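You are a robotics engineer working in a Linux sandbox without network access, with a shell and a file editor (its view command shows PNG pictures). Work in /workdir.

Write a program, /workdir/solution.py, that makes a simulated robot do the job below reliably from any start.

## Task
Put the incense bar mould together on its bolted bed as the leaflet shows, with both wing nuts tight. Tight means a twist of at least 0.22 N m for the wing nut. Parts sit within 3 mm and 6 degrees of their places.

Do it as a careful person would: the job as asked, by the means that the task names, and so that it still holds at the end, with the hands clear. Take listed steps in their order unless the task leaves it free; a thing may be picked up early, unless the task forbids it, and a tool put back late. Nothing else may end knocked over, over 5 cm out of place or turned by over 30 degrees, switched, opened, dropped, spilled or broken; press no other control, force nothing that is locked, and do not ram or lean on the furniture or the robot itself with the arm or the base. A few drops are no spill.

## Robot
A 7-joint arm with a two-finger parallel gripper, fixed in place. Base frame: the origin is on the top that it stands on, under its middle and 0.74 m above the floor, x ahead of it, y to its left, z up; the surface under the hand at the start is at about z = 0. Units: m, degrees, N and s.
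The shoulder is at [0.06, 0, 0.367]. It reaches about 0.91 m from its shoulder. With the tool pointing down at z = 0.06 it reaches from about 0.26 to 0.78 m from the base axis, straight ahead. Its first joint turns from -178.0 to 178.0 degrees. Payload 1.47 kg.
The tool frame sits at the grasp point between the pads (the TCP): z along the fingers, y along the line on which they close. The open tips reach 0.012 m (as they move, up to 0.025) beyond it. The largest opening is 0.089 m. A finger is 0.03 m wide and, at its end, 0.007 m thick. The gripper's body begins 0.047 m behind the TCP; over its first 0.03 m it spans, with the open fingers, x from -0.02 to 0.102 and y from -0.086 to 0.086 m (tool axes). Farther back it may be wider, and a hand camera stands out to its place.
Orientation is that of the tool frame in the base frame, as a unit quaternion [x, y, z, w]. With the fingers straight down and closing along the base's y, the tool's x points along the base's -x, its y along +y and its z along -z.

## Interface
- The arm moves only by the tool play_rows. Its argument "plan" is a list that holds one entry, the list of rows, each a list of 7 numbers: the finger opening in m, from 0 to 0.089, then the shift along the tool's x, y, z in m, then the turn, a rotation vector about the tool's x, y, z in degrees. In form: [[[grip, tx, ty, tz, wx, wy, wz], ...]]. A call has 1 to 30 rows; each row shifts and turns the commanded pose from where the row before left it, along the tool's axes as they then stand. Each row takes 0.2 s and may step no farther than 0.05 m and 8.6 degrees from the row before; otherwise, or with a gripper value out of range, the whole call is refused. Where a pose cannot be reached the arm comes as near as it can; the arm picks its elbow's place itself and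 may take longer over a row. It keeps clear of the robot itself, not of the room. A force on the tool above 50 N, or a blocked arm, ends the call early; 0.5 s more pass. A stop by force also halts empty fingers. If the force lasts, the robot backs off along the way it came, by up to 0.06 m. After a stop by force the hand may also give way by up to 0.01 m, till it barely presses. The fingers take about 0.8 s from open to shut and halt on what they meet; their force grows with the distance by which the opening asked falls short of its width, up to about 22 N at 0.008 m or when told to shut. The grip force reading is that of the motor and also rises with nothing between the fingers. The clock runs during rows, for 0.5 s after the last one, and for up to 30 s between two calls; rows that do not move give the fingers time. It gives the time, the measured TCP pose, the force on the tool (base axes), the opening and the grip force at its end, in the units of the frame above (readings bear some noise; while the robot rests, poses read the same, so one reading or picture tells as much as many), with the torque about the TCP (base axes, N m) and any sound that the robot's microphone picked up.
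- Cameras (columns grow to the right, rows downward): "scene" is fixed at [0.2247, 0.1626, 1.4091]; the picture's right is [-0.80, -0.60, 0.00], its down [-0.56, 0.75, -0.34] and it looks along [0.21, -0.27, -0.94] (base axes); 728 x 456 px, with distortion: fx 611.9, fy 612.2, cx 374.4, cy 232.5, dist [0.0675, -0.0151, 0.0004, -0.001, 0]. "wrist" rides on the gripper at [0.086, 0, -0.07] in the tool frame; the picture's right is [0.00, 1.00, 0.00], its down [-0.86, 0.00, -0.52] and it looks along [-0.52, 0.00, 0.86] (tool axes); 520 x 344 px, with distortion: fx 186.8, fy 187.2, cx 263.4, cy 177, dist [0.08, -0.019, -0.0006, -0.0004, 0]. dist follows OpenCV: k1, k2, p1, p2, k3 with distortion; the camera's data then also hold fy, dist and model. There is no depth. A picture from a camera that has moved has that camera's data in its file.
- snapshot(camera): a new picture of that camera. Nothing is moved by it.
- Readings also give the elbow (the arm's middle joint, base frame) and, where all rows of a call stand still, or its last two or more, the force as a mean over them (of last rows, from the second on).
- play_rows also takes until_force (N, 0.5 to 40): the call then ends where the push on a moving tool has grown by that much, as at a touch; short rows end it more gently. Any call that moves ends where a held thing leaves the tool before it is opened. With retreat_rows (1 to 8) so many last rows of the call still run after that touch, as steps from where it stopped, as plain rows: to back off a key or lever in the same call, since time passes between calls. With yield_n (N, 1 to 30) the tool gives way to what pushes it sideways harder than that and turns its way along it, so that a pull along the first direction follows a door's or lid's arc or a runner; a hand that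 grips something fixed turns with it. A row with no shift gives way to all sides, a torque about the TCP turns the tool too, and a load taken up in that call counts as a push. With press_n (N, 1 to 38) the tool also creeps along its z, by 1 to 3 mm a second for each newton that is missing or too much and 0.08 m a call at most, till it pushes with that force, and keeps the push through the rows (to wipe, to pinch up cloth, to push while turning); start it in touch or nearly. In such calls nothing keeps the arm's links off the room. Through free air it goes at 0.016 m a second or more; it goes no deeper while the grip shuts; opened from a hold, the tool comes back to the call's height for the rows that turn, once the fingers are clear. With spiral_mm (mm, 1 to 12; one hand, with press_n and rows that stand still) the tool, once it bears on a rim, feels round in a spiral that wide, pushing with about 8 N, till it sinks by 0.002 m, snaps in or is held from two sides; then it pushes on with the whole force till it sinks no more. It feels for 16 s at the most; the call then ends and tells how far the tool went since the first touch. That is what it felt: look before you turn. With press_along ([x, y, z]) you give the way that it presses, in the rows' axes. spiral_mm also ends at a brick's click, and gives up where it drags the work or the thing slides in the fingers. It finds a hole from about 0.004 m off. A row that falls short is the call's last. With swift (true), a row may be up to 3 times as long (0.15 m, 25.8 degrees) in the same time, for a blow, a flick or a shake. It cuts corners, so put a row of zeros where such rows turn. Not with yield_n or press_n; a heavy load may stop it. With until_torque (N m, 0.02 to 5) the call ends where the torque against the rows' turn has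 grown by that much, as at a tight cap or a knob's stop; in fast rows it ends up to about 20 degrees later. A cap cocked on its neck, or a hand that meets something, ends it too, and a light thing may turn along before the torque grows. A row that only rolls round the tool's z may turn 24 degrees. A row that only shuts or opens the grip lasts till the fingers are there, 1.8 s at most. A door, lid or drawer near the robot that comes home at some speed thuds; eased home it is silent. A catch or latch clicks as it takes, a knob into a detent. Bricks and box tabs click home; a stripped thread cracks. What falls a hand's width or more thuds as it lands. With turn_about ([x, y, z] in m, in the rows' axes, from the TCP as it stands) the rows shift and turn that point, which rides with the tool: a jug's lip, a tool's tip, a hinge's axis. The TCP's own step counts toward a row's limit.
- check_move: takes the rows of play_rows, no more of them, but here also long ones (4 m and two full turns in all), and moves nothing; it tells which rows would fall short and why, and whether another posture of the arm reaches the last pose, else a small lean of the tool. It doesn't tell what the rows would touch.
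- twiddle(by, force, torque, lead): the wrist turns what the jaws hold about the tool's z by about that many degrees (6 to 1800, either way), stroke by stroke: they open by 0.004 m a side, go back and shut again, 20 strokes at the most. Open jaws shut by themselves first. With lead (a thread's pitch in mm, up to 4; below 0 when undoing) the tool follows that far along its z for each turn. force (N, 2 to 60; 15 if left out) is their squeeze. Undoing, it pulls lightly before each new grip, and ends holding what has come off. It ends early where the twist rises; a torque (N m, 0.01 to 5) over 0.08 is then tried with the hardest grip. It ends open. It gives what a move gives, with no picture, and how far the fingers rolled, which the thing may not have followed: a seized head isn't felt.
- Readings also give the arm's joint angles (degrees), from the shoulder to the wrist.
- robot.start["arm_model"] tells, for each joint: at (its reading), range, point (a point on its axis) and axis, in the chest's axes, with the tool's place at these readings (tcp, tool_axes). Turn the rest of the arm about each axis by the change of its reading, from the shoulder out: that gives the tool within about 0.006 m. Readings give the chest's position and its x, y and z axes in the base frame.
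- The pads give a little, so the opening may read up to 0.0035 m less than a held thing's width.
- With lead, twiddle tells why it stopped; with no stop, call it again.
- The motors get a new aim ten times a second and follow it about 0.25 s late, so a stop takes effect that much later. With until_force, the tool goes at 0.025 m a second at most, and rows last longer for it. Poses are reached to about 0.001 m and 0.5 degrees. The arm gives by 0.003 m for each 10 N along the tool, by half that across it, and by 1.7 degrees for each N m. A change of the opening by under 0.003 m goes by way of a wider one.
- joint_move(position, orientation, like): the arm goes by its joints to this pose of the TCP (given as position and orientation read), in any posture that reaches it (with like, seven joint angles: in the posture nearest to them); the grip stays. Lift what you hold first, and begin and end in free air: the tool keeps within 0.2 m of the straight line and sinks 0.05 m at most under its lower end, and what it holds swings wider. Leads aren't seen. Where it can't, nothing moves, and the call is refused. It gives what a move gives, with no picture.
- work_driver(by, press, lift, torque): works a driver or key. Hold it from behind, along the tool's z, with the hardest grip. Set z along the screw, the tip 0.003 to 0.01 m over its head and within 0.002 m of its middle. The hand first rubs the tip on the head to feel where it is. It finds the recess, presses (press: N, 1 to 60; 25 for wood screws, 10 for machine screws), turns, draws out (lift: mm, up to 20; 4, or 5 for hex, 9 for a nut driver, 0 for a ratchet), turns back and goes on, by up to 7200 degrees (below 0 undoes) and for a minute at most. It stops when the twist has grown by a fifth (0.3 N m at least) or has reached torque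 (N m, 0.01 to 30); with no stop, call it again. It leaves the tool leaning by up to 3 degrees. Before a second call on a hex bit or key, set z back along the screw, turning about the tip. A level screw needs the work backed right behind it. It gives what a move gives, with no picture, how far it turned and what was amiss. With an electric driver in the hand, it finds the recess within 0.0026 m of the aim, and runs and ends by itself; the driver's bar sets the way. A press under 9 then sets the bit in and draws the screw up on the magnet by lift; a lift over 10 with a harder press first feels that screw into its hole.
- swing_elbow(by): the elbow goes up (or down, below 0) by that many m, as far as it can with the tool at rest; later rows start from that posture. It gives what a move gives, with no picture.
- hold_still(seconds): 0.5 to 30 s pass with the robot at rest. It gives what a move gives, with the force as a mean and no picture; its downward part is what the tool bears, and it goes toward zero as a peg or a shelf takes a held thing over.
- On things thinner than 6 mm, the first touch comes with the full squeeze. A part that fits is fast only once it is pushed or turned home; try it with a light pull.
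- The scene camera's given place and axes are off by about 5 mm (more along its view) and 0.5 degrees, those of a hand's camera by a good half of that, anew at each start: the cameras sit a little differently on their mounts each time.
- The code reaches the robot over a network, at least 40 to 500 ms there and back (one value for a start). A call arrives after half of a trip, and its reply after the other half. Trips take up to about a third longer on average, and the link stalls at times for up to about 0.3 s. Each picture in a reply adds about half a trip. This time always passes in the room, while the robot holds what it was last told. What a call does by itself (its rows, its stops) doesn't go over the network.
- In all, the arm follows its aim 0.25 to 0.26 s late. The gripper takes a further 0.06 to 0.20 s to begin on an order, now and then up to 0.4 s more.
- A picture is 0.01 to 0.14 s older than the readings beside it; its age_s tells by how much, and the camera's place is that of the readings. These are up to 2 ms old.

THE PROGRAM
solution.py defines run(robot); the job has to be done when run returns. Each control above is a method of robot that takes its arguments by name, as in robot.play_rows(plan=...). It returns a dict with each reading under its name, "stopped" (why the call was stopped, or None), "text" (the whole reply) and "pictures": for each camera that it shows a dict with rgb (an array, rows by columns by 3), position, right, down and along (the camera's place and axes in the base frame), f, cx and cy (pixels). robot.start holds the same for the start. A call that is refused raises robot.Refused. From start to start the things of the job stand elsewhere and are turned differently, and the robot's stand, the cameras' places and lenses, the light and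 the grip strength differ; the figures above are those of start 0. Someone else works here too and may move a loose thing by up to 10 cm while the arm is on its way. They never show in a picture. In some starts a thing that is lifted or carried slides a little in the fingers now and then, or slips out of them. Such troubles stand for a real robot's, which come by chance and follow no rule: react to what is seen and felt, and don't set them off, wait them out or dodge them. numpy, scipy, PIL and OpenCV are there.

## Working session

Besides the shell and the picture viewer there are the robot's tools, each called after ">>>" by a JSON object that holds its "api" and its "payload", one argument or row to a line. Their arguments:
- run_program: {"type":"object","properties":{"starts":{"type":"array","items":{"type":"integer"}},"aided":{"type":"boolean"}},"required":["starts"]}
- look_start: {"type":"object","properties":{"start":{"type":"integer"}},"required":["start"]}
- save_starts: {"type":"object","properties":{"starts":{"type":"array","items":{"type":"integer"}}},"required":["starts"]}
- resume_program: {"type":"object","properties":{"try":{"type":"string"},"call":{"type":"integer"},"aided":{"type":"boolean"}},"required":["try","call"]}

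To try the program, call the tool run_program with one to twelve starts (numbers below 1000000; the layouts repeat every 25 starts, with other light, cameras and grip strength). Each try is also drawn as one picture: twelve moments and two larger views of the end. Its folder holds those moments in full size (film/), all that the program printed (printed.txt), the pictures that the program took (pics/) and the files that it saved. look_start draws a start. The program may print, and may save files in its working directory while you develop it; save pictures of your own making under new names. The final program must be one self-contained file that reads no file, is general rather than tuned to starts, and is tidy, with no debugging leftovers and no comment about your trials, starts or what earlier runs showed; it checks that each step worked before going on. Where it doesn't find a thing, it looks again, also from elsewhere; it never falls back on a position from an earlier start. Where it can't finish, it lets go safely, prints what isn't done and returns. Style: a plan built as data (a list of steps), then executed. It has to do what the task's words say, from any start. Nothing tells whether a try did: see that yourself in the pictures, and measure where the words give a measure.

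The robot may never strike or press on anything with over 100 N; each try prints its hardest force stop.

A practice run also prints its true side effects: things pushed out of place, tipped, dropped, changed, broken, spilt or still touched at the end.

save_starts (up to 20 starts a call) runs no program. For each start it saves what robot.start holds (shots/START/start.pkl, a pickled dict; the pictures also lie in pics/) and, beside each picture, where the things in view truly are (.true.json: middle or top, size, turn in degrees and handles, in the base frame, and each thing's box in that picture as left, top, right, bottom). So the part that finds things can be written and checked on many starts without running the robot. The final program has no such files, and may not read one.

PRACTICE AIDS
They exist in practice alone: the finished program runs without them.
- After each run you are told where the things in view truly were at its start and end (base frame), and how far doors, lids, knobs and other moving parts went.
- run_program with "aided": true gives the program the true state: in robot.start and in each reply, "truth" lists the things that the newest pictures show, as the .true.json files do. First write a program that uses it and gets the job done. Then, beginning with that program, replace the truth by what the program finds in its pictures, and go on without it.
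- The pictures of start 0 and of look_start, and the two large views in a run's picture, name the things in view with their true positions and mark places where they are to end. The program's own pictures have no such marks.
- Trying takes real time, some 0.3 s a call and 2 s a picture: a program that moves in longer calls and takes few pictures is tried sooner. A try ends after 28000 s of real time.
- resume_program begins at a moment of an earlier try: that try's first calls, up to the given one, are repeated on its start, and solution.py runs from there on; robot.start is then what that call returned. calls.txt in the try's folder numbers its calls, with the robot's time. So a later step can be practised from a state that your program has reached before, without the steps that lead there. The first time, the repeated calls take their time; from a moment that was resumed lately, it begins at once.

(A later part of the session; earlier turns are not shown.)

>>> {"api": "run_program", "payload": {
  "starts": [2,5,8,10,11,20],
  "aided": true
}}

```text
start 2: the program ran to its end; ended at 1176 s after 590 calls; force stops 0; side effects: none; picture: runs/017_start2/film.png
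truly, at the start (base frame, m): mould liner middle [0.292, -0.383, 0.017], turned -178.0 degrees; end comb middle [0.504, -0.043, 0.015], turned 74.0 degrees; end comb middle [0.406, -0.02, 0.015], turned -123.0 degrees; mould wall middle [0.694, -0.155, 0.023], turned 175.0 degrees; mould wall middle [0.692, -0.186, 0.023], turned 175.0 degrees; mould wall middle [0.689, -0.217, 0.023], turned 175.0 degrees; mould wall middle [0.687, -0.248, 0.023], turned 175.0 degrees; rammer middle [0.684, -0.286, 0.032], turned 175.0 degrees; rammer middle [0.68, -0.326, 0.032], turned 175.0 degrees; rammer middle [0.677, -0.366, 0.032], turned 175.0 degrees; press bar middle [0.182, -0.381, 0.006], turned -2.0 degrees; wing nut middle [0.416, -0.102, 0.011], turned -149.0 degrees; wing nut middle [0.267, -0.31, 0.011], turned 58.0 degrees; mould leaflet middle [0.435, -0.534, 0.133], turned 180.0 degrees; long divider middle [-0.06, -0.248, 0.023], turned -180.0 degrees
truly, at the end (base frame, m): mould liner middle [0.435, -0.22, 0.015], turned -180.0 degrees; end comb middle [0.53, -0.22, 0.033], turned 0.0 degrees; end comb middle [0.34, -0.22, 0.033], turned 180.0 degrees; mould wall middle [0.435, -0.229, 0.033], turned 180.0 degrees; mould wall middle [0.434, -0.211, 0.033], turned 180.0 degrees; mould wall middle [0.434, -0.246, 0.033], turned 180.0 degrees; mould wall middle [0.435, -0.194, 0.033], turned -180.0 degrees; rammer middle [0.434, -0.237, 0.042], turned 180.0 degrees; rammer middle [0.435, -0.22, 0.042], turned 180.0 degrees; rammer middle [0.434, -0.202, 0.042], turned -180.0 degrees; press bar middle [0.434, -0.219, 0.082], turned 0.0 degrees; wing nut middle [0.435, -0.276, 0.099], turned -161.0 degrees; wing nut middle [0.435, -0.164, 0.099], turned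 -148.0 degrees; mould leaflet middle [0.435, -0.534, 0.133], turned 180.0 degrees; liner rest middle [0.292, -0.383, 0.007], turned -178.0 degrees; parts rack middle [0.686, -0.26, 0.009], turned 175.0 degrees
truly, parts that move: brown mailer right inner wall turns from 90 (shut) to 0 (open) degrees: -0 at the start, -0 to -0 on the way, -0 at the end; brown mailer right wall top turns from 90 (shut) to 0 (open) degrees: -0 at the start, -0 to -0 on the way, -0 at the end
Setback: forced drop.
Done: the liner on the pins.
Setback: forced drop.
Done: the end combs, teeth inwards.
Setback: forced drop.
Setback: forced drop.
Done: the walls in the slots.
Done: the rammers between the walls.
Setback: forced drop.
Done: the press bar on the studs.
Done: the wing nuts, tight.

start 5: the program ran to its end; ended at 610 s after 220 calls; force stops 0; side effects: none; picture: runs/017_start5/film.png
truly, at the start (base frame, m): mould liner middle [0.165, -0.375, 0.017], turned 180.0 degrees; end comb middle [0.449, -0.101, 0.015], turned 69.0 degrees; end comb middle [0.221, -0.138, 0.015], turned 179.0 degrees; mould wall middle [0.635, -0.075, 0.023], turned 176.0 degrees; mould wall middle [0.633, -0.106, 0.023], turned 176.0 degrees; mould wall middle [0.631, -0.137, 0.023], turned 176.0 degrees; mould wall middle [0.629, -0.168, 0.023], turned 176.0 degrees; rammer middle [0.626, -0.206, 0.032], turned 176.0 degrees; rammer middle [0.624, -0.246, 0.032], turned 176.0 degrees; rammer middle [0.621, -0.286, 0.032], turned 176.0 degrees; press bar middle [0.064, -0.259, 0.006], turned -154.0 degrees; wing nut middle [0.36, -0.069, 0.011], turned 148.0 degrees; wing nut middle [0.54, -0.359, 0.011], turned 153.0 degrees; parts rack middle [0.628, -0.18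, 0.009], turned 176.0 degrees
truly, at the end (base frame, m): mould liner middle [0.386, -0.219, 0.015], turned 180.0 degrees; end comb middle [0.48, -0.22, 0.033], turned 0.0 degrees; end comb middle [0.29, -0.22, 0.033], turned -180.0 degrees; mould wall middle [0.635, -0.075, 0.023], turned 176.0 degrees; mould wall middle [0.634, -0.092, 0.02], turned 176.0 degrees; mould wall middle [0.631, -0.137, 0.023], turned 176.0 degrees; mould wall middle [0.629, -0.168, 0.023], turned 176.0 degrees; rammer middle [0.626, -0.206, 0.032], turned 176.0 degrees; rammer middle [0.624, -0.246, 0.032], turned 176.0 degrees; rammer middle [0.621, -0.286, 0.032], turned 176.0 degrees; press bar middle [0.064, -0.259, 0.006], turned -154.0 degrees; wing nut middle [0.36, -0.069, 0.011], turned 148.0 degrees
truly, parts that move: brown mailer right inner wall turns from 90 (shut) to 0 (open) degrees: -0 at the start, -0 to -0 on the way, -0 at the end; brown mailer right wall top turns from 90 (shut) to 0 (open) degrees: -0 at the start, -0 to -0 on the way, -0 at the end
Setback: forced drop.
Done: the liner on the pins.
Setback: forced drop.
Setback: the part has slipped in the fingers or out of them.
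Done: the end combs, teeth inwards.
Setback: the part has slipped in the fingers or out of them.
Setback: there is no way to take the wall.
Setback: there is no way to take the wall.
Setback: there is no way to take the wall.
Setback: there is no way to take the wall.
Setback: there is no way to take the wall.
Setback: there is no way to take the wall.
Setback: there is no way to take the wall.
Setback: there is no way to take the wall.
Setback: there is no way to take the wall.
Setback: there is no way to take the wall.
Setback: there is no way to take the wall.
Stopped, since there were too many setbacks. Not done: the walls in the slots; the rammers between the walls; the press bar on the studs; the wing nuts, tight.

start 8: the program ran to its end; ended at 1378 s after 665 calls; force stops 0; side effects: none; picture: runs/017_start8/film.png
truly, at the start (base frame, m): mould liner middle [0.151, -0.425, 0.017], turned -175.0 degrees; end comb middle [0.511, -0.124, 0.015], turned -153.0 degrees; end comb middle [0.345, -0.422, 0.015], turned -102.0 degrees; mould wall middle [0.641, -0.215, 0.023], turned 175.0 degrees; mould wall middle [0.639, -0.246, 0.023], turned 175.0 degrees; mould wall middle [0.636, -0.277, 0.023], turned 175.0 degrees; mould wall middle [0.633, -0.308, 0.023], turned 175.0 degrees; rammer middle [0.63, -0.346, 0.032], turned 175.0 degrees; rammer middle [0.627, -0.385, 0.032], turned 175.0 degrees; rammer middle [0.623, -0.425, 0.032], turned 175.0 degrees; press bar middle [0.13, -0.313, 0.006], turned 68.0 degrees; wing nut middle [0.237, -0.294, 0.011], turned 111.0 degrees; wing nut middle [0.216, -0.158, 0.011], turned 156.0 degrees; parts rack middle [0.632, -0.32, 0.009], turned 175.0 degrees
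truly, at the end (base frame, m): mould liner middle [0.386, -0.271, 0.015], turned 0.0 degrees; end comb middle [0.29, -0.27, 0.033], turned 180.0 degrees; end comb middle [0.48, -0.27, 0.033], turned 0.0 degrees; mould wall middle [0.385, -0.296, 0.033], turned 180.0 degrees; mould wall middle [0.384, -0.243, 0.033], turned 180.0 degrees; mould wall middle [0.385, -0.279, 0.033], turned 180.0 degrees; mould wall middle [0.385, -0.261, 0.033], turned 180.0 degrees; rammer middle [0.384, -0.288, 0.042], turned -180.0 degrees; rammer middle [0.384, -0.251, 0.042], turned 180.0 degrees; rammer middle [0.385, -0.27, 0.042], turned 0.0 degrees; press bar middle [0.385, -0.27, 0.082], turned 0.0 degrees; wing nut middle [0.385, -0.214, 0.099], turned 24.0 degrees; wing nut middle [0.385, -0.326, 0.099], turned -166.0 degrees; mould leaflet middle [0.353, -0.579, 0.133], turned -179.0 degrees; parts rack middle [0.632, -0.319, 0.009], turned 175.0 degrees; liner rest middle [0.151, -0.425, 0.007], turned -175.0 degrees
truly, parts that move: brown mailer right inner wall turns from 90 (shut) to 0 (open) degrees: -0 at the start, -0 to -0 on the way, -0 at the end
Setback: forced drop.
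Done: the liner on the pins.
Setback: forced drop.
Setback: the hand did not get there (out of reach).
Setback: the hand did not get there (out of reach).
Done: the end combs, teeth inwards.
Setback: forced drop.
Setback: forced drop.
Done: the walls in the slots.
Setback: forced drop.
Setback: the hand did not get there (out of reach).
Setback: the hand did not get there (out of reach).
Setback: the hand did not get there (out of reach).
Setback: the hand did not get there (out of reach).
Done: the rammers between the walls.
Done: the press bar on the studs.
Setback: forced drop.
Setback: the hand did not get there (stopped in row 10: the arm was blocked (arm near the robot's body); the commanded pose is now the measured one).
Setback: the hand met something.
Done: the wing nuts, tight.

start 10: the program ran to its end; ended at 1416 s after 596 calls; force stops 0; side effects: none; picture: runs/017_start10/film.png
truly, at the start (base frame, m): mould liner middle [0.363, -0.231, 0.017], turned -139.0 degrees; end comb middle [0.276, 0.141, 0.015], turned 21.0 degrees; end comb middle [0.272, -0.133, 0.015], turned 11.0 degrees; mould wall middle [0.553, 0.32, 0.023], turned -137.0 degrees; mould wall middle [0.574, 0.297, 0.023], turned -137.0 degrees; mould wall middle [0.595, 0.275, 0.023], turned -137.0 degrees; mould wall middle [0.616, 0.252, 0.023], turned -137.0 degrees; rammer middle [0.642, 0.224, 0.032], turned -137.0 degrees; rammer middle [0.67, 0.195, 0.032], turned -137.0 degrees; rammer middle [0.511, -0.081, 0.024], turned -151.0 degrees; press bar middle [0.195, -0.032, 0.006], turned -147.0 degrees; wing nut middle [0.6, 0.035, 0.011], turned -21.0 degrees; wing nut middle [0.269, 0.05, 0.011], turned -162.0 degrees; parts rack middle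 [0.625, 0.243, 0.009], turned -137.0 degrees; mould leaflet middle [0.65, -0.164, 0.133], turned -135.0 degrees; liner rest middle [0.363, -0.231, 0.007], turned -139.0 degrees
truly, at the end (base frame, m): mould liner middle [0.428, 0.045, 0.015], turned -135.0 degrees; end comb middle [0.494, 0.113, 0.033], turned 45.0 degrees; end comb middle [0.36, -0.021, 0.033], turned -135.0 degrees; mould wall middle [0.422, 0.052, 0.033], turned -135.0 degrees; mould wall middle [0.446, 0.027, 0.033], turned -135.0 degrees; mould wall middle [0.408, 0.064, 0.033], turned -135.0 degrees; mould wall middle [0.434, 0.04, 0.033], turned -135.0 degrees; rammer middle [0.414, 0.059, 0.042], turned -135.0 degrees; rammer middle [0.44, 0.033, 0.042], turned -135.0 degrees; rammer middle [0.427, 0.046, 0.042], turned -135.0 degrees; press bar middle [0.428, 0.046, 0.082], turned -135.0 degrees; wing nut middle [0.388, 0.085, 0.099], turned 74.0 degrees; wing nut middle [0.467, 0.006, 0.099], turned -124.0 degrees; mould leaflet middle [0.657, -0.17, 0.133], turned -136.0 degrees; liner rest middle [0.363, -0.231, 0.007], turned -139.0 degrees; parts rack middle [0.622, 0.246, 0.009], turned -138.0 degrees
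truly, parts that move: brown mailer right inner wall turns from 90 (shut) to 0 (open) degrees: -0 at the start, -0 to -0 on the way, -0 at the end; brown mailer right wall top turns from 90 (shut) to 0 (open) degrees: -0 at the start, -0 to -0 on the way, -0 at the end
Setback: forced drop.
Done: the liner on the pins.
Done: the end combs, teeth inwards.
Setback: forced drop.
Setback: forced drop.
Setback: the fingers met something beside the wall.
Setback: the wall is not where it was.
Done: the walls in the slots.
Setback: forced drop.
Done: the rammers between the walls.
Setback: forced drop.
Done: the press bar on the studs.
Setback: the robot refused a move (row 2 steps farther than a row can; nothing moved).
Done: the wing nuts, tight.

start 11: the program ran to its end; ended at 2609 s after 1044 calls; force stops 0; side effects: none; picture: runs/017_start11/film.png
truly, at the start (base frame, m): mould liner middle [0.364, -0.151, 0.017], turned -133.0 degrees; end comb middle [0.243, 0.049, 0.015], turned -145.0 degrees; end comb middle [0.225, -0.006, 0.015], turned -132.0 degrees; mould wall middle [0.548, 0.386, 0.023], turned -148.0 degrees; mould wall middle [0.565, 0.36, 0.023], turned -148.0 degrees; mould wall middle [0.581, 0.333, 0.023], turned -148.0 degrees; mould wall middle [0.598, 0.307, 0.023], turned -148.0 degrees; rammer middle [0.309, 0.227, 0.024], turned -101.0 degrees; rammer middle [0.539, 0.033, 0.024], turned -110.0 degrees; rammer middle [0.66, 0.207, 0.032], turned -148.0 degrees; press bar middle [0.204, -0.095, 0.006], turned -120.0 degrees; wing nut middle [0.29, -0.013, 0.011], turned 126.0 degrees; wing nut middle [0.325, -0.091, 0.011], turned 77.0 degrees; parts rack middle [0.604, 0.297, 0.009], turned -148.0 degrees
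truly, at the end (base frame, m): mould liner middle [0.428, 0.117, 0.015], turned 45.0 degrees; end comb middle [0.495, 0.184, 0.033], turned 45.0 degrees; end comb middle [0.36, 0.049, 0.033], turned -135.0 degrees; mould wall middle [0.408, 0.134, 0.033], turned -135.0 degrees; mould wall middle [0.446, 0.097, 0.033], turned -135.0 degrees; mould wall middle [0.434, 0.111, 0.033], turned -135.0 degrees; mould wall middle [0.422, 0.123, 0.033], turned -135.0 degrees; rammer middle [0.427, 0.116, 0.042], turned -135.0 degrees; rammer middle [0.44, 0.104, 0.042], turned -135.0 degrees; rammer middle [0.415, 0.128, 0.042], turned -135.0 degrees; press bar middle [0.428, 0.117, 0.082], turned -135.0 degrees; wing nut middle [0.411, 0.318, 0.008], turned 42.0 degrees; wing nut middle [0.388, 0.156, 0.099], turned -96.0 degrees; parts rack middle [0.603, 0.298, 0.009], turned -148.0 degrees
truly, parts that move: brown mailer right inner wall turns from 90 (shut) to 0 (open) degrees: -0 at the start, -0 to -0 on the way, -0 at the end; brown mailer right wall top turns from 90 (shut) to 0 (open) degrees: -0 at the start, -0 to -0 on the way, -0 at the end
Done: the liner on the pins.
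Setback: forced drop.
Setback: the end comb is not where it was.
Done: the end combs, teeth inwards.
Setback: forced drop.
Setback: forced drop.
Done: the walls in the slots.
Setback: forced drop.
Done: the rammers between the walls.
Done: the press bar on the studs.
Setback: forced drop.
Setback: the hand did not get there (stopped in row 18: the arm was blocked (arm near the robot's body); the commanded pose is now the measured one).
Setback: the hand did not get there (stopped in row 6: the arm was blocked (arm near the robot's body); the commanded pose is now the measured one).
Setback: the hand did not get there (stopped in row 5: the arm was blocked (arm near the robot's body); the commanded pose is now the measured one).
Setback: the hand did not get there (stopped in row 4: the arm was blocked (arm near the robot's body); the commanded pose is now the measured one).
Setback: the hand did not get there (stopped in row 7: the arm was blocked (arm near the robot's body); the commanded pose is now the measured one).
Setback: the hand did not get there (stopped in row 17: the arm was blocked (arm near the robot's body); the commanded pose is now the measured one).
Setback: the wing nut is not where it was.
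Setback: the hand did not get there (stopped in row 4: the arm was blocked (arm near the robot's body); the commanded pose is now the measured one).
Setback: the wing nut does not come to stand upright.
Setback: the wing nut does not come to stand upright.
Setback: the wing nut does not come to stand upright.
Stopped, since there were too many setbacks. Not done: the wing nuts, tight.

start 20: the program ran to its end; ended at 1022 s after 542 calls; force stops 0; side effects: none; picture: runs/017_start20/film.png
truly, at the start (base frame, m): mould liner middle [0.392, -0.226, 0.017], turned -137.0 degrees; end comb middle [0.262, -0.062, 0.015], turned -138.0 degrees; end comb middle [0.195, 0.032, 0.015], turned -157.0 degrees; mould wall middle [0.581, 0.251, 0.023], turned -131.0 degrees; mould wall middle [0.604, 0.231, 0.023], turned -131.0 degrees; mould wall middle [0.628, 0.211, 0.023], turned -131.0 degrees; mould wall middle [0.651, 0.19, 0.023], turned -131.0 degrees; rammer middle [0.68, 0.166, 0.032], turned -131.0 degrees; rammer middle [0.426, 0.268, 0.024], turned -119.0 degrees; rammer middle [0.508, -0.04, 0.024], turned 69.0 degrees; press bar middle [0.198, -0.209, 0.006], turned -160.0 degrees; wing nut middle [0.287, 0.137, 0.011], turned -173.0 degrees; wing nut middle [0.243, -0.121, 0.011], turned -95.0 degrees; mould leaflet middle [0.65, -0.176, 0.133], turned -135.0 degrees
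truly, at the end (base frame, m): mould liner middle [0.427, 0.046, 0.015], turned 45.0 degrees; end comb middle [0.495, 0.113, 0.033], turned 45.0 degrees; end comb middle [0.36, -0.021, 0.033], turned -136.0 degrees; mould wall middle [0.435, 0.04, 0.033], turned -135.0 degrees; mould wall middle [0.446, 0.028, 0.033], turned -135.0 degrees; mould wall middle [0.409, 0.065, 0.033], turned -135.0 degrees; mould wall middle [0.422, 0.052, 0.033], turned -135.0 degrees; rammer middle [0.44, 0.034, 0.042], turned -135.0 degrees; rammer middle [0.415, 0.059, 0.042], turned -135.0 degrees; rammer middle [0.427, 0.045, 0.042], turned 45.0 degrees; press bar middle [0.428, 0.047, 0.082], turned 45.0 degrees; wing nut middle [0.388, 0.085, 0.099], turned -105.0 degrees; wing nut middle [0.467, 0.006, 0.099], turned 63.0 degrees; mould leaflet middle [0.65, -0.176, 0.133], turned -135.0 degrees; liner rest middle [0.392, -0.226, 0.007], turned -137.0 degrees; parts rack middle [0.66, 0.183, 0.009], turned -131.0 degrees
truly, parts that move: brown mailer right inner wall turns from 90 (shut) to 0 (open) degrees: -0 at the start, -0 to -0 on the way, -0 at the end; brown mailer right wall top turns from 90 (shut) to 0 (open) degrees: -0 at the start, -0 to -0 on the way, -0 at the end
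Done: the liner on the pins.
Done: the end combs, teeth inwards.
Setback: forced drop.
Setback: forced drop.
Done: the walls in the slots.
Done: the rammers between the walls.
Setback: forced drop.
Done: the press bar on the studs.
Setback: forced drop.
Done: the wing nuts, tight.
```

```bash
cd /workdir; wc -l src/* dev/*.py | tail -60; ls runs | tail -20; cat mk.sh; cat dev/lg.sh
```

```text
   103 src/a_base.py
   202 src/b_shapes.py
    98 src/c_view.py
   172 src/d_fit.py
    79 src/e_bed.py
    96 src/e_locate.py
   149 src/f_arm.py
   281 src/g_bench.py
    89 src/h_grasp.py
   452 src/i_work.py
    24 src/z_run.txt
    26 dev/arm2.py
    41 dev/cam0.py
    24 dev/dd.py
    46 dev/dv.py
     9 dev/e1.py
    49 dev/e2.py
    20 dev/e3.py
    20 dev/e4.py
     5 dev/ed.py
    21 dev/force.py
    81 dev/hooks.py
    29 dev/kin.py
    34 dev/lib0.py
    12 dev/mont.py
     5 dev/refit.py
     2 dev/sh.py
    15 dev/t1.py
     7 dev/t10.py
    26 dev/t11.py
    21 dev/t12.py
    14 dev/t13.py
    23 dev/t14.py
    11 dev/t15.py
    10 dev/t16.py
    30 dev/t17.py
     9 dev/t18.py
     7 dev/t2.py
    21 dev/t20.py
    24 dev/t21.py
     7 dev/t22.py
    10 dev/t23.py
    14 dev/t24.py
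     6 dev/t25.py
     7 dev/t26.py
    11 dev/t3.py
    12 dev/t4.py
    35 dev/t5.py
    21 dev/t6.py
    10 dev/t7.py
    12 dev/t8.py
    12 dev/t9.py
     8 dev/tail1.py
    64 dev/tail_drop.py
    42 dev/tail_nut.py
    37 dev/tail_survey.py
  2695 total
014_start8
014_start9
015_start2
015_start5
016_start15
016_start16
016_start17
016_start18
016_start19
016_start20
016_start21
016_start22
016_start23
016_start24
017_start10
017_start11
017_start2
017_start20
017_start5
017_start8
#!/bin/sh
cd /workdir; cat src/[a-y]_*.py src/z_run.txt "$@" > solution.py; (cd /tmp; PYTHONPATH=$PYTHONPATH:/workdir python -B -c "import solution")
#!/bin/sh
# lg.sh RUN from to  (call numbers)
awk -v a=$2 -v b=$3 '/^  #/{n=substr($1,2)+0} n>=a&&n<=b' /workdir/runs/$1/log.txt | sed 's/ J \[[^]]*\]//; s/mean force.*//; s/ d\[0. 0. 0.\]//; s/ r\[[-0. ]*\]//; s/{.until_force.: \([0-9]*\)}/UF\1/; s/; the commanded.*//; s/the force on the tool changed.*/TOUCH/; s/ play//; s/  */ /g' | cut -c1-200
```

```bash
cd /workdir; cat src/a_base.py src/b_shapes.py
```

```text
"""Assembles the incense bar mould on its bolted bed, in the order of its leaflet.

All seeing is done with the wrist camera: known shapes are fitted to its pictures, on the
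table, in the fingers and again in their seats. Poses are 4x4 matrices in metres; the
drawings of the parts and of the hand are in millimetres.
"""
import itertools
from dataclasses import dataclass, field

import cv2
import numpy as np
from scipy import ndimage
from scipy.optimize import least_squares
from scipy.spatial import cKDTree
from scipy.spatial.transform import Rotation

MM = 0.001
UP = np.array([0.0, 0.0, 1.0])


class Setback(Exception):
    """A step went wrong in a way that another attempt may mend."""


class Impasse(Exception):
    """A step cannot be done."""


# ---------------------------------------------------------------- poses

def pose(xyz=(0, 0, 0), yaw=0.0, pitch=0.0, roll=0.0):
    T = np.eye(4)
    T[:3, :3] = Rotation.from_euler("ZYX", [yaw, pitch, roll], degrees=True).as_matrix()
    T[:3, 3] = xyz
    return T


def motion(v):
    """The pose for a shift v[:3] (m) and a rotation vector v[3:] (rad)."""
    T = np.eye(4)
    T[:3, :3] = Rotation.from_rotvec(v[3:6]).as_matrix()
    T[:3, 3] = v[:3]
    return T


def as_motion(T):
    return np.r_[T[:3, 3], Rotation.from_matrix(T[:3, :3]).as_rotvec()]


def inv(T):
    return np.linalg.inv(T)


def apply(T, points):
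    return np.asarray(points) @ T[:3, :3].T + T[:3, 3]


def raised(T, dz):
    return pose((0, 0, dz)) @ T


def yaw_of(T):
    return np.degrees(np.arctan2(T[1, 0], T[0, 0]))


def tilt_of(T):
    """The angle between a pose's z and the upright."""
    return np.degrees(np.arccos(np.clip(T[2, 2], -1, 1)))


def wrap(angle, period=360.0):
    return (angle + period / 2) % period - period / 2


def angle_between(A, B):
    return np.degrees(np.linalg.norm(as_motion(inv(A) @ B)[3:]))


def distance(A, B):
    return np.linalg.norm(A[:3, 3] - B[:3, 3])


def swing(a, b):
    """The shortest turn that brings the unit vector a onto b, as a rotation vector."""
    axis = np.cross(a, b)
    sine = np.linalg.norm(axis)
    return axis * np.arctan2(sine, np.dot(a, b)) / max(sine, 1e-12)


def turn(vector):
    return motion(np.r_[0, 0, 0, vector])


def backed(hand, gap):
    """The hand's pose, drawn back along its fingers."""
    return hand @ pose((0, 0, -gap))


def hand_pose(xyz, yaw, lean=0.0):
    """Fingers down, the camera's side towards yaw; a lean swings the tips to that side."""
    return pose(xyz, yaw, -lean, 180.0)


# ---------------------------------------------------------------- drawings (mm)

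def boxes(*spans):
    """Boxes given as (x0, x1, y0, y1, z0, z1), as an array of low and high corners in metres."""
    return np.sort(np.array(spans, float).reshape(-1, 3, 2), axis=2).transpose(0, 2, 1) * MM


def circle(x, y, radius, z, count=12):
    """A closed line, anticlockwise from above; a negative radius makes it run the other way."""
    turns = np.sign(radius) * np.linspace(0, 2 * np.pi, count + 1)
    return np.c_[x + abs(radius) * np.cos(turns), y + abs(radius) * np.sin(turns), np.full(count + 1, z)]


def depth_in(solids, points):
    """How far each point lies outside the nearest of these boxes; below zero inside one."""
    q = abs(points[:, None] - solids.mean(axis=1)) - (solids[:, 1] - solids[:, 0]) / 2
    return (np.linalg.norm(np.maximum(q, 0), axis=2) + np.minimum(q.max(axis=2), 0)).min(axis=1)


def blocked(solids, eye, points):
    """Whether one of the boxes stands between the eye and each point."""
    rays = points - eye
    t = (solids - eye)[None] / np.where(abs(rays) < 1e-9, 1e-9, rays)[:, None, None]
    enter, leave = t.min(axis=2).max(axis=2), t.max(axis=2).min(axis=2)
    end = 1 - 1.5 * MM / np.linalg.norm(rays, axis=1)[:, None]
    return ((enter < leave) & (leave > 0) & (enter < end)).any(axis=1)


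def corners(solids):
    return np.array([np.where(pick, high, low) for low, high in solids for pick in np.ndindex(2, 2, 2)])


def skin(solids, pitch=5 * MM):
    """Points all over the surfaces of these boxes."""
    points = []
    for low, high in solids:
        axes = [np.linspace(a, b, int(np.ceil((b - a) / pitch)) + 1) for a, b in zip(low, high)]
        grid = np.stack(np.meshgrid(*axes), -1).reshape(-1, 3)
        points.append(grid[((grid == low) | (grid == high)).any(axis=1)])
    return np.vstack(points)


def tip_depth(opening):
    """How far the fingertips reach beyond the TCP; they swing on links."""
    link = 56.7 * MM
    return 25.5 * MM - link + np.sqrt(link ** 2 - (opening / 2 - 8 * MM) ** 2)


def hand_solids(opening):
    """The fingers, their links, the gripper's body and the camera, in the tool frame."""
    w, tip = max(opening, 0.0) / 2 / MM, tip_depth(opening) / MM
    finger = [(15, w, w + 7, 15, 0), (15, w, w + 13, 42, 15), (17, w, w + 19, 60, 42),
              (20, w - np.clip(w / 3 - 3, 0, 6), w + 30, 75, 55), (20, w, w + 42, 105, 68)]
    return boxes(*[(-x, x, side * y0, side * y1, tip - z0, tip - z1)
                   for x, y0, y1, z0, z1 in finger for side in (1, -1)],
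                 (-27, 27, -52, 52, -80, -47), (-42, 42, -52, 52, -290, -80), (-58, -30, -30, 30, -125, -85),
                 (76, 112, -16, 16, -108, -66), (38, 90, -12, 12, -135, -90))


SHOULDER = np.array([0.06, 0.0, 0.367])
STAND = boxes((-140, 150, -135, 220, 57, 110), (-100, 100, -100, 100, 0, 57))
WIDEST = 0.089

BOLT_RADIUS = 6.5 * MM
BOLTS = np.array([(x, y, 15.0) for x in (113, -113) for y in (60.5, -60.5)]) * MM
PIN_TIPS = np.array([(x, y, 40.3) for x in (99, -99) for y in (18, -18)]) * MM
COLLARS = np.array([(0, 56, 75), (0, -56, 75)]) * MM
PLATE = boxes((-125, 125, -72.5, 72.5, 0, 12))
POSTS = boxes(*[(x - 6, x + 6, y - 6, y + 6, 10, z) for x, y, z in BOLTS / MM],
              *[(x - 2.5, x + 2.5, y - 2.5, y + 2.5, 10, z) for x, y, z in PIN_TIPS / MM],
              *[(-7.5, 7.5, y - 7.5, y + 7.5, 10, z) for _, y, z in COLLARS / MM],
              *[(-4, 4, y - 4, y + 4, z, 97.5) for _, y, z in COLLARS / MM])
REST = boxes((-62, 62, -25, 25, -14, -1))


def rack_solids(y0, y1):
    """The rack's floor and its two rows of pegs, from y0 to y1."""
    return boxes((-65, 65, y0, y1, 0, 8), (42, 62, y0, y1, 8, 18), (-62, -42, y0, y1, 8, 18))


def oblong(x0, x1, half, z):
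    """The outline of a level face from x0 to x1."""
    return [(x0, -half, z), (x1, -half, z), (x1, half, z), (x0, half, z), (x0, -half, z)]


def both_ends(*lines):
    return [np.array(line) * flip for line in lines for flip in ([1, 1, 1], [-1, -1, 1])]


def top(*lines):
    return [((0, 0, 1), line) for line in lines]


def bottom(*lines):
    return [((0, 0, -1), line[::-1]) for line in lines]


def flank(y, *right):
    """The face at this y, from the right half (x, z) of its outline, which runs upwards."""
    line = [(x, y, z) for x, z in right] + [(-x, y, z) for x, z in right[::-1]] + [(right[0][0], y, right[0][1])]
    return [((0, np.sign(y), 0), line[::-1] if y > 0 else line)]


def flanks(half, *right):
    return flank(half, *right) + flank(-half, *right)


def comb_plan(z, slot):
    line = [(-36, -12), (36, -12), (36, 12)]
    for x in (27, 9, -9, -27):
        line += [(x + slot / 2, 12), (x + slot / 2, 4), (x - slot / 2, 4), (x - slot / 2, 12)]
    return [(x, y, z) for x, y in line + [(-36, 12), (-36, -12)]], circle(18, -4, -3.5, z), circle(-18, -4, -3.5, z)


def comb_teeth():
    tooth = np.array(flank(12, (6.5, 0), (6.5, 24), (5.2, 30))[0][1])
    return [((0, 1, 0), np.clip(tooth + (x, 0, 0), -36, 36)) for x in (-36, -18, 0, 18, 36)]


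def wings():
    blade = [(8.2, 3), (11.5, 3), (20.3, 14), (20.3, 18.7), (17.5, 21.3), (12.5, 21.3), (8.2, 13)]
    lines = [[(x, -2.1, z) for x, z in blade], [(-x, -2.1, z) for x, z in blade[::-1]],
             [(-4, -7.8, 0), (4, -7.8, 0)], [(4, -7.8, 11.3), (-4, -7.8, 11.3)]]
    return [((0, -side, 0), np.array(line) * [side, side, 1]) for line in lines for side in (1, -1)]


@dataclass(eq=False)
class Shape:
    """A kind of thing. Its origin is the middle of its underside, and x runs along it."""
    name: str
    paint: tuple            # colour of a face that looks up, where the table is (100, 100, 100)
    solids: np.ndarray
    faces: list             # (normal, outline); outlines run anticlockwise, seen from outside
    blocks: np.ndarray = None   # what the fingers may take it by, if not its solids
    levels: tuple = (0,)    # heights at which it may stand at first
    period: int = 180       # the turn about z after which it looks the same
    reversible: bool = False    # whether it is the same upside down
    lax: float = 0          # the tilt from which it still falls upright
    width: float = 0        # across y, where the fingers take it to its seat
    spare: float = 0        # how much wider they open on their way
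    tips: tuple = (0,)      # how far above its underside the fingertips may be then
    offsets: tuple = (0,)   # and how far along it from its middle
    entry: float = 0        # how far above its seat it meets the pins, slots or studs
    slotted: bool = False   # whether it has to go in between the two combs

    def __post_init__(self):
        points, tangents, normals = [], [], []
        for normal, line in self.faces:
            for a, b in itertools.pairwise(np.array(line, float)):
                length = np.linalg.norm(b - a)
                count = max(1, round(length / (1.2 if length < 20 else 3.0)))
                points += [a + (b - a) * (k + 0.5) / count for k in range(count)]
                tangents += [(b - a) / length] * count
                normals += [normal] * count
        self.rim, self.tangents, self.normals = np.array(points) * MM, np.array(tangents), np.array(normals, float)
        self.inward = np.cross(self.normals, self.tangents)
        lengthwise = abs(self.tangents[:, 0]) > 0.7
        self.blocks = self.solids if self.blocks is None else self.blocks
        self.size = np.ptp(corners(self.solids), axis=0)
        self.middle = corners(self.solids[:1]).mean(axis=0)
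        self.sides, self.weight, outlines = np.unique(self.normals, axis=0), np.ones(len(self.rim)), []
        for normal in self.sides:
            face = (self.normals == normal).all(axis=1)
            self.weight[face & ~lengthwise] = max(1.0, 0.4 * (face & lengthwise).sum() / (face & ~lengthwise).sum())
            share = np.cumsum(self.weight * face)
            few = np.searchsorted(share, (np.arange(40) + 0.5) / 40 * share[-1])
            outlines.append(np.vstack([self.rim[few] - self.middle, self.tangents[few]]))
        self.outlines = np.array(outlines, np.float32)     # for each side: 40 points of its rim, then their tangents
        self.skin = skin(self.solids, max(4 * MM, self.size[0] / 40))


LINER = Shape("liner", (185, 180, 171), boxes((-110, 110, -30, 30, 0, 6)),
              top(oblong(-110, 110, 30, 6), *both_ends(circle(99, 18, -3.5, 6), circle(99, -18, -3.5, 6))),
              levels=(14, 0), reversible=True, lax=25,
              width=60, spare=16, tips=(-1, 1.2), offsets=(36, 45, 60, -36), entry=28.5)
COMB = Shape("end comb", (72, 95, 135), boxes((-36, 36, -12, 12, 0, 30)),
             top(*comb_plan(30, 7.6)) + bottom(*comb_plan(0, 5)) + flank(-12, (36, 0), (36, 30)) + comb_teeth(),
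             period=360, lax=12, width=24, spare=14, tips=(13, 19), offsets=(0, 18, -18), entry=22.5)
WALL = Shape("wall", (175, 170, 163), boxes((-90, 90, -2, 2, 0, 30)),
             top(oblong(-89, 89, 2, 30)) + flanks(2, (90, 0), (90, 30)),
             levels=(8,), reversible=True,
             width=4, spare=10, tips=(17, 21), offsets=(0, 12, 28, 45), entry=30, slotted=True)
RAMMER = Shape("rammer", (152, 118, 78),
               boxes((-82, 82, -6.5, 6.5, 0, 22), (-24, 24, -6.5, 6.5, 22, 26), (-18, 18, -6.5, 6.5, 26, 47)),
               top(oblong(-18, 18, 6.5, 47), *both_ends([(18, -6.5, 30), *oblong(30, 82, 6.5, 22)[:4], (18, 6.5, 30)]))
               + flanks(6.5, (82, 0), (82, 22), (30, 22), (18, 30), (18, 47)) + bottom(oblong(-82, 82, 6.5, 0)),
               levels=(8, 0), width=13, spare=12, tips=(34,), entry=30, slotted=True)
BAR = Shape("press bar", (138, 65, 59), boxes((-72, 72, -15, 15, 0, 12)),
            top(oblong(-72, 72, 15, 12), *both_ends(circle(56, 0, -4.8, 12))) + flanks(15, (72, 0), (72, 12)),
            reversible=True, lax=45, width=30, spare=14, tips=(2.5,), offsets=(0, 15, -15, 30, -30), entry=22.5)
NUT = Shape("wing nut", (165, 140, 75),
            boxes((-7, 7, -7, 7, 0, 11), (9, 20, -2.1, 2.1, 6, 21), (-20, -9, -2.1, 2.1, 6, 21)),
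            top(circle(0, 0, -4.45, 11.3, 16),
                *both_ends(circle(0, 0, 8.25, 11.3, 24)[2:11], oblong(12, 17.5, 2.1, 21.3)))
            + wings() + bottom(circle(0, 0, -4.45, 0, 16), *both_ends(circle(0, 0, 8.25, 0, 24)[2:11], [(9, -2.1, 3), (20, -2.1, 14), (20, 2.1, 14), (9, 2.1, 3)])),
            blocks=boxes((-5, 5, -8.2, 8.2, 0, 11), (-20.5, 20.5, -2.1, 2.1, 12, 20)),
            lax=12, width=4.2, spare=14, tips=(13,), entry=10.5)
LEAFLET = Shape("leaflet", (165, 160, 152),
                boxes(*[(-210, 210, 0.53 * z + 1, 0.53 * z + 3, z - 11, z) for z in range(11, 265, 11)]),
                top([(-210, 140, 264), (-210, 0, 0), (210, 0, 0), (210, 140, 264)]), period=360)
```

```bash
cd /workdir; cat src/f_arm.py src/h_grasp.py
```

```text
# ---------------------------------------------------------------- the arm

def wrist_state(hand):
    """For a hand pose with the elbow up: the shoulder-to-wrist distance, and the last joint's angle."""
    flange = hand[:3, 3] - 0.247 * hand[:3, 2] - SHOULDER
    outward = flange * [1, 1, 0]
    outward = outward - (outward @ hand[:3, 2]) * hand[:3, 2]
    outward /= np.linalg.norm(outward)
    roll = np.degrees(np.arctan2(-outward @ hand[:3, 1], outward @ hand[:3, 0]))
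    return np.linalg.norm(flange - 0.076 * outward), roll


def strain(hand):
    """0 for a pose that the arm reaches with ease, growing towards its limits and infinite beyond."""
    span, roll = wrist_state(hand)
    if not 0.148 < span < 0.642 or abs(roll) > 163:
        return np.inf
    return 60 * max(0.18 - span, span - 0.60, 0) + max(abs(roll) - 120, 0) / 20


def gaze(target, height, yaw, lean=0.0):
    """The hand pose from which the camera, at this height, shows the target clear of the fingers."""
    hand = hand_pose((0, 0, 0), yaw, lean)
    ray = hand[:3, :3] @ [-0.3, 0, 1]
    hand[:3, 3] = target + ray * (height - target[2]) / ray[2] - (hand @ MOUNT)[:3, 3]
    return hand


def overhead(target, height):
    """A gaze with the camera's side away from the robot, leaning as the distance needs."""
    radius = np.linalg.norm(target[:2] - SHOULDER[:2])
    return gaze(target, height, azimuth(pose(target)), np.interp(radius, [0.15, 0.35, 0.55, 0.8], [-5, 15, 20, 38]))


def azimuth(T):
    return np.degrees(np.arctan2(T[1, 3] - SHOULDER[1], T[0, 3] - SHOULDER[0]))


def polar(hand):
    """A hand pose as seen from the shoulder: radius, azimuth, height, yaw, and its lean as a rotation vector."""
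    local = pose(yaw=-azimuth(hand)) @ hand
    lean = swing(-UP, local[:3, 2])
    radius = np.linalg.norm(hand[:2, 3] - SHOULDER[:2])
    return np.r_[radius, azimuth(hand), hand[2, 3], yaw_of(turn(-lean) @ local), lean]


def sweep(A, B, fineness=1):
    """Poses from A to B round the shoulder, turning the way that the last joint's range allows."""
    def cartesian(v):
        turned = motion(np.r_[v[0], 0, v[2], v[4:]]) @ hand_pose((0, 0, 0), v[3])
        return pose(SHOULDER * [1, 1, 0], v[1]) @ turned

    a, b = polar(A), polar(B)
    change = abs(b - a)
    length = np.linalg.norm([change[0], max(a[0], b[0]) * np.radians(change[1]), change[2]])
    leaning = np.linalg.norm(change[4:]) + np.radians(change[1]) * max(np.linalg.norm(a[4:]), np.linalg.norm(b[4:]))
    angle = abs(b[1] + b[3] - a[1] - a[3]) + np.degrees(leaning)
    count = fineness * int(np.ceil(max(length / 0.035, angle / 7.5, 1)))
    return [cartesian(a + (b - a) * k / count) for k in range(1, count + 1)]


def line(A, B, step=0.03, angle=8.0):
    """Poses on the straight way from A to B."""
    v = as_motion(inv(A) @ B)
    count = int(np.ceil(max(np.linalg.norm(v[:3]) / step, np.degrees(np.linalg.norm(v[3:])) / angle, 1)))
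    return [A @ motion(v * k / count) for k in range(1, count + 1)]


class Arm:
    """Moves the hand through absolute poses, and keeps the newest readings."""

    def __init__(self, robot):
        self.robot = robot
        self.lens = Lens()
        self.grip = WIDEST
        self.holding = 0.0      # the width of what the fingers carry
        self.bias = np.zeros(3)
        self.looks = 0
        self.read(robot.start)

    def read(self, reply):
        self.reply = reply
        self.hand = np.eye(4)
        self.hand[:3, :3] = Rotation.from_quat(reply["orientation"]).as_matrix()
        self.hand[:3, 3] = reply["position"] + self.bias
        self.opening = reply["width"]
        self.force, self.torque = np.array(reply["ft_force"]), np.array(reply["ft_torque"])
        return reply.get("stopped")

    def call(self, control, **arguments):
        try:
            return getattr(self.robot, control)(**arguments)
        except self.robot.Refused as refusal:
            raise Setback(f"the robot refused a move ({refusal})") from refusal

    def play(self, rows, **options):
        """Plays rows of steps with the present grip; gives the reason if they were stopped."""
        for first in range(0, len(rows), 30):
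            plan = [[self.grip, *map(float, row)] for row in rows[first:first + 30]]
            stopped = self.read(self.call("play_rows", plan=[plan], **options))
            if self.holding and self.opening < max(self.holding - 4 * MM, 1.5 * MM):
                raise Setback("the part has slipped in the fingers or out of them")
            if stopped:
                return stopped
        return None

    def follow(self, poses, rest=0, **options):
        steps = [as_motion(inv(a) @ b) for a, b in zip([self.hand] + poses, poses)]
        rows = [np.r_[v[:3], np.degrees(v[3:])] for v in steps] + [np.zeros(6)] * rest
        return self.play(rows, **options)

    def move(self, goal, step=0.03, **options):
        return self.follow(line(self.hand, goal, step), **options)

    def lift(self, dz, step=0.02, **options):
        return self.move(raised(self.hand, dz), step, **options)

    def settle(self, goal, point=(0, 0, 0)):
        """Brings a point of the hand level over its goal. The arm stops on a grid, so it goes by whole steps."""
        for _ in range(4):
            angles = np.degrees(as_motion(inv(self.hand) @ goal)[3:])
            angles = np.where(abs(angles) > 0.33, np.round(angles * 2) / 2, 0)
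            aim = self.hand @ turn(np.radians(angles))
            shift = (apply(goal, point) - apply(aim, point)) / MM
            shift = np.where(abs(shift) > [0.6, 0.6, 1.2], np.round(shift), 0)
            if not angles.any() and not shift.any():
                return
            if self.move(pose(shift * MM) @ aim, step=0.01, rest=1):
                raise Setback("the hand met something")

    def set_grip(self, opening):
        self.grip, self.holding = float(np.clip(opening, 0.0, WIDEST)), 0.0
        self.play([np.zeros(6)] * 2)

    def unfold(self, goal):
        """Goes to goal by the joints, into the posture with the elbow up."""
        like = [azimuth(goal), 0.0, 0.0, 125.0, 0.0, 45.0, wrist_state(goal)[1]]
        self.read(self.call("joint_move", position=goal[:3, 3].tolist(), like=[float(q) for q in like],
                            orientation=Rotation.from_matrix(goal[:3, :3]).as_quat().tolist()))

    def look(self):
        """A new picture. Its camera data also tell the hand's pose more finely than the readings."""
        view = View(self.call("snapshot", camera="wrist")["pictures"]["wrist"], self.lens, self.opening)
        self.looks += 1
        self.bias += (view.hand[:3, 3] - self.reply["position"] - self.bias) / min(self.looks, 8)
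        self.hand = view.hand.copy()
        return view


# ---------------------------------------------------------------- ways to hold a part

STEEPEST = 62           # degrees by which the fingers may lean when they take or put down a part


@dataclass
class Grasp:
    hand: np.ndarray    # the hand's pose in the part's frame
    width: float
    spare: float        # how much wider the fingers open on their way
    cost: float


def lean_of(hand):
    return 180 - tilt_of(hand)


def seating_grasps(shape):
    """The ways to hold a part from above, as it is held on its way into its seat; the plainest first."""
    ways = []
    for lean, (rank, offset), (depth, tips), flip in itertools.product(
            (0, 15, -15, 30, -30, 45), enumerate(shape.offsets), enumerate(shape.tips), (0, 180)):
        dip = 15 * np.sin(np.radians(lean))
        hand = hand_pose(np.array([offset + dip, 0, tips + abs(dip)]) * MM, 0, lean)
        ways.append(Grasp(pose(yaw=flip) @ backed(hand, tip_depth(shape.width * MM)),
                          shape.width * MM, shape.spare * MM, abs(lean) / 12 + 0.3 * rank + depth))
    return sorted(ways, key=lambda way: way.cost)


def pinches(shape, low, high, axis):
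    """The ways to hold a block of a part between its two faces across this axis."""
    width = high[axis] - low[axis]
    spans = [np.arange(a + 0.5 * MM, b, 1 * MM) for a, b in zip(low, high)]
    spans[axis] = (low[axis] + high[axis]) / 2
    face = np.stack(np.meshgrid(*spans), -1).reshape(-1, 3)
    for side, angle in itertools.product((1, -1), np.radians(np.arange(0, 360, 15))):
        y = side * np.eye(3)[axis]
        z = np.roll([0, np.cos(angle), np.sin(angle)], axis)
        frame = pose(np.where(y == 0, shape.middle, spans[axis]))
        frame[:3, :3] = np.column_stack([np.cross(y, z), y, z])
        yield frame, width, apply(inv(frame), face)


def any_grasps(part):
    """All ways to hold a part as it lies; those that grip most of it, nearest its middle, cost least."""
    shape = part.shape
    for (low, high), axis in itertools.product(shape.blocks, range(3)):
        if high[axis] - low[axis] > WIDEST - 0.012:
            continue
        for frame, width, face in pinches(shape, low, high, axis):
            lean = lean_of(part.pose @ frame)
            for offset in np.array([0, 6, -6, 12, -12, 20, -20, 30, -30, 45, -45, 62, -62]) * MM if lean < STEEPEST else ():
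                strip = face[abs(face[:, 0] - offset) < 15 * MM]
                for bite in np.array([22, 16, 11, 7, 4.5, 2.5]) * MM if len(strip) else ():
                    depth = strip[:, 2].min() + bite
                    touch = strip[strip[:, 2] < depth]
                    if len(touch) >= 25 and bite < np.ptp(strip[:, 2]) + 5 * MM:
                        hand = frame @ pose((offset, 0, depth - tip_depth(width)))
                        cost = (lean / 35) ** 2 + abs(touch[:, 0].mean()) / 0.02 + 100 / len(touch) + 5 * MM / bite
                        yield Grasp(hand, width, 12 * MM, cost)
                        yield Grasp(hand, width, 6 * MM, cost + 2)


def can_topple(shape, grasp):
    """Whether this is a wall held by its two long edges, near its middle."""
    return shape is WALL and abs(grasp.hand[1, 2]) > 0.99 and abs(grasp.hand[0, 3]) < 8 * MM and grasp.width > 0.02


def attitude(shape, held):
    """How best to put down a part that is held like this: the cost, and its pose over the table's origin.

    It is stood upright, or nearly so, if the hand can lean that far; else it is laid on its side.
    """
    wrist = -held[2, :3]
    ways = [(np.inf, None)]
    for up, cost, lax in ((UP, 0, shape.lax), (-UP, 0 if shape.reversible else 20, shape.lax),
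                          ((0, 1, 0), 10, 0), ((0, -1, 0), 10, 0)):
        towards = swing(up, wrist)
        lean = np.degrees(np.linalg.norm(towards))
        eased = np.clip(lean - 45, 0, lax)
        if lean - eased < STEEPEST:
            T = turn(swing(apply(turn(towards * eased / max(lean, 1e-9)), up), UP + [1e-6, 0, 0]))
            lowest = apply(T, corners(shape.solids))[:, 2].min()
            fall = max(lowest - apply(T @ inv(held), corners(hand_solids(0.03)))[:, 2].min() + 1 * MM, 0)
            shift = np.r_[-apply(T, shape.middle)[:2], fall - lowest]
            ways.append((cost + ((lean - eased) / 35) ** 2 + eased / 10 + fall / (1.5 * MM), pose(shift) @ T))
    return min(ways, key=lambda way: way[0])
```

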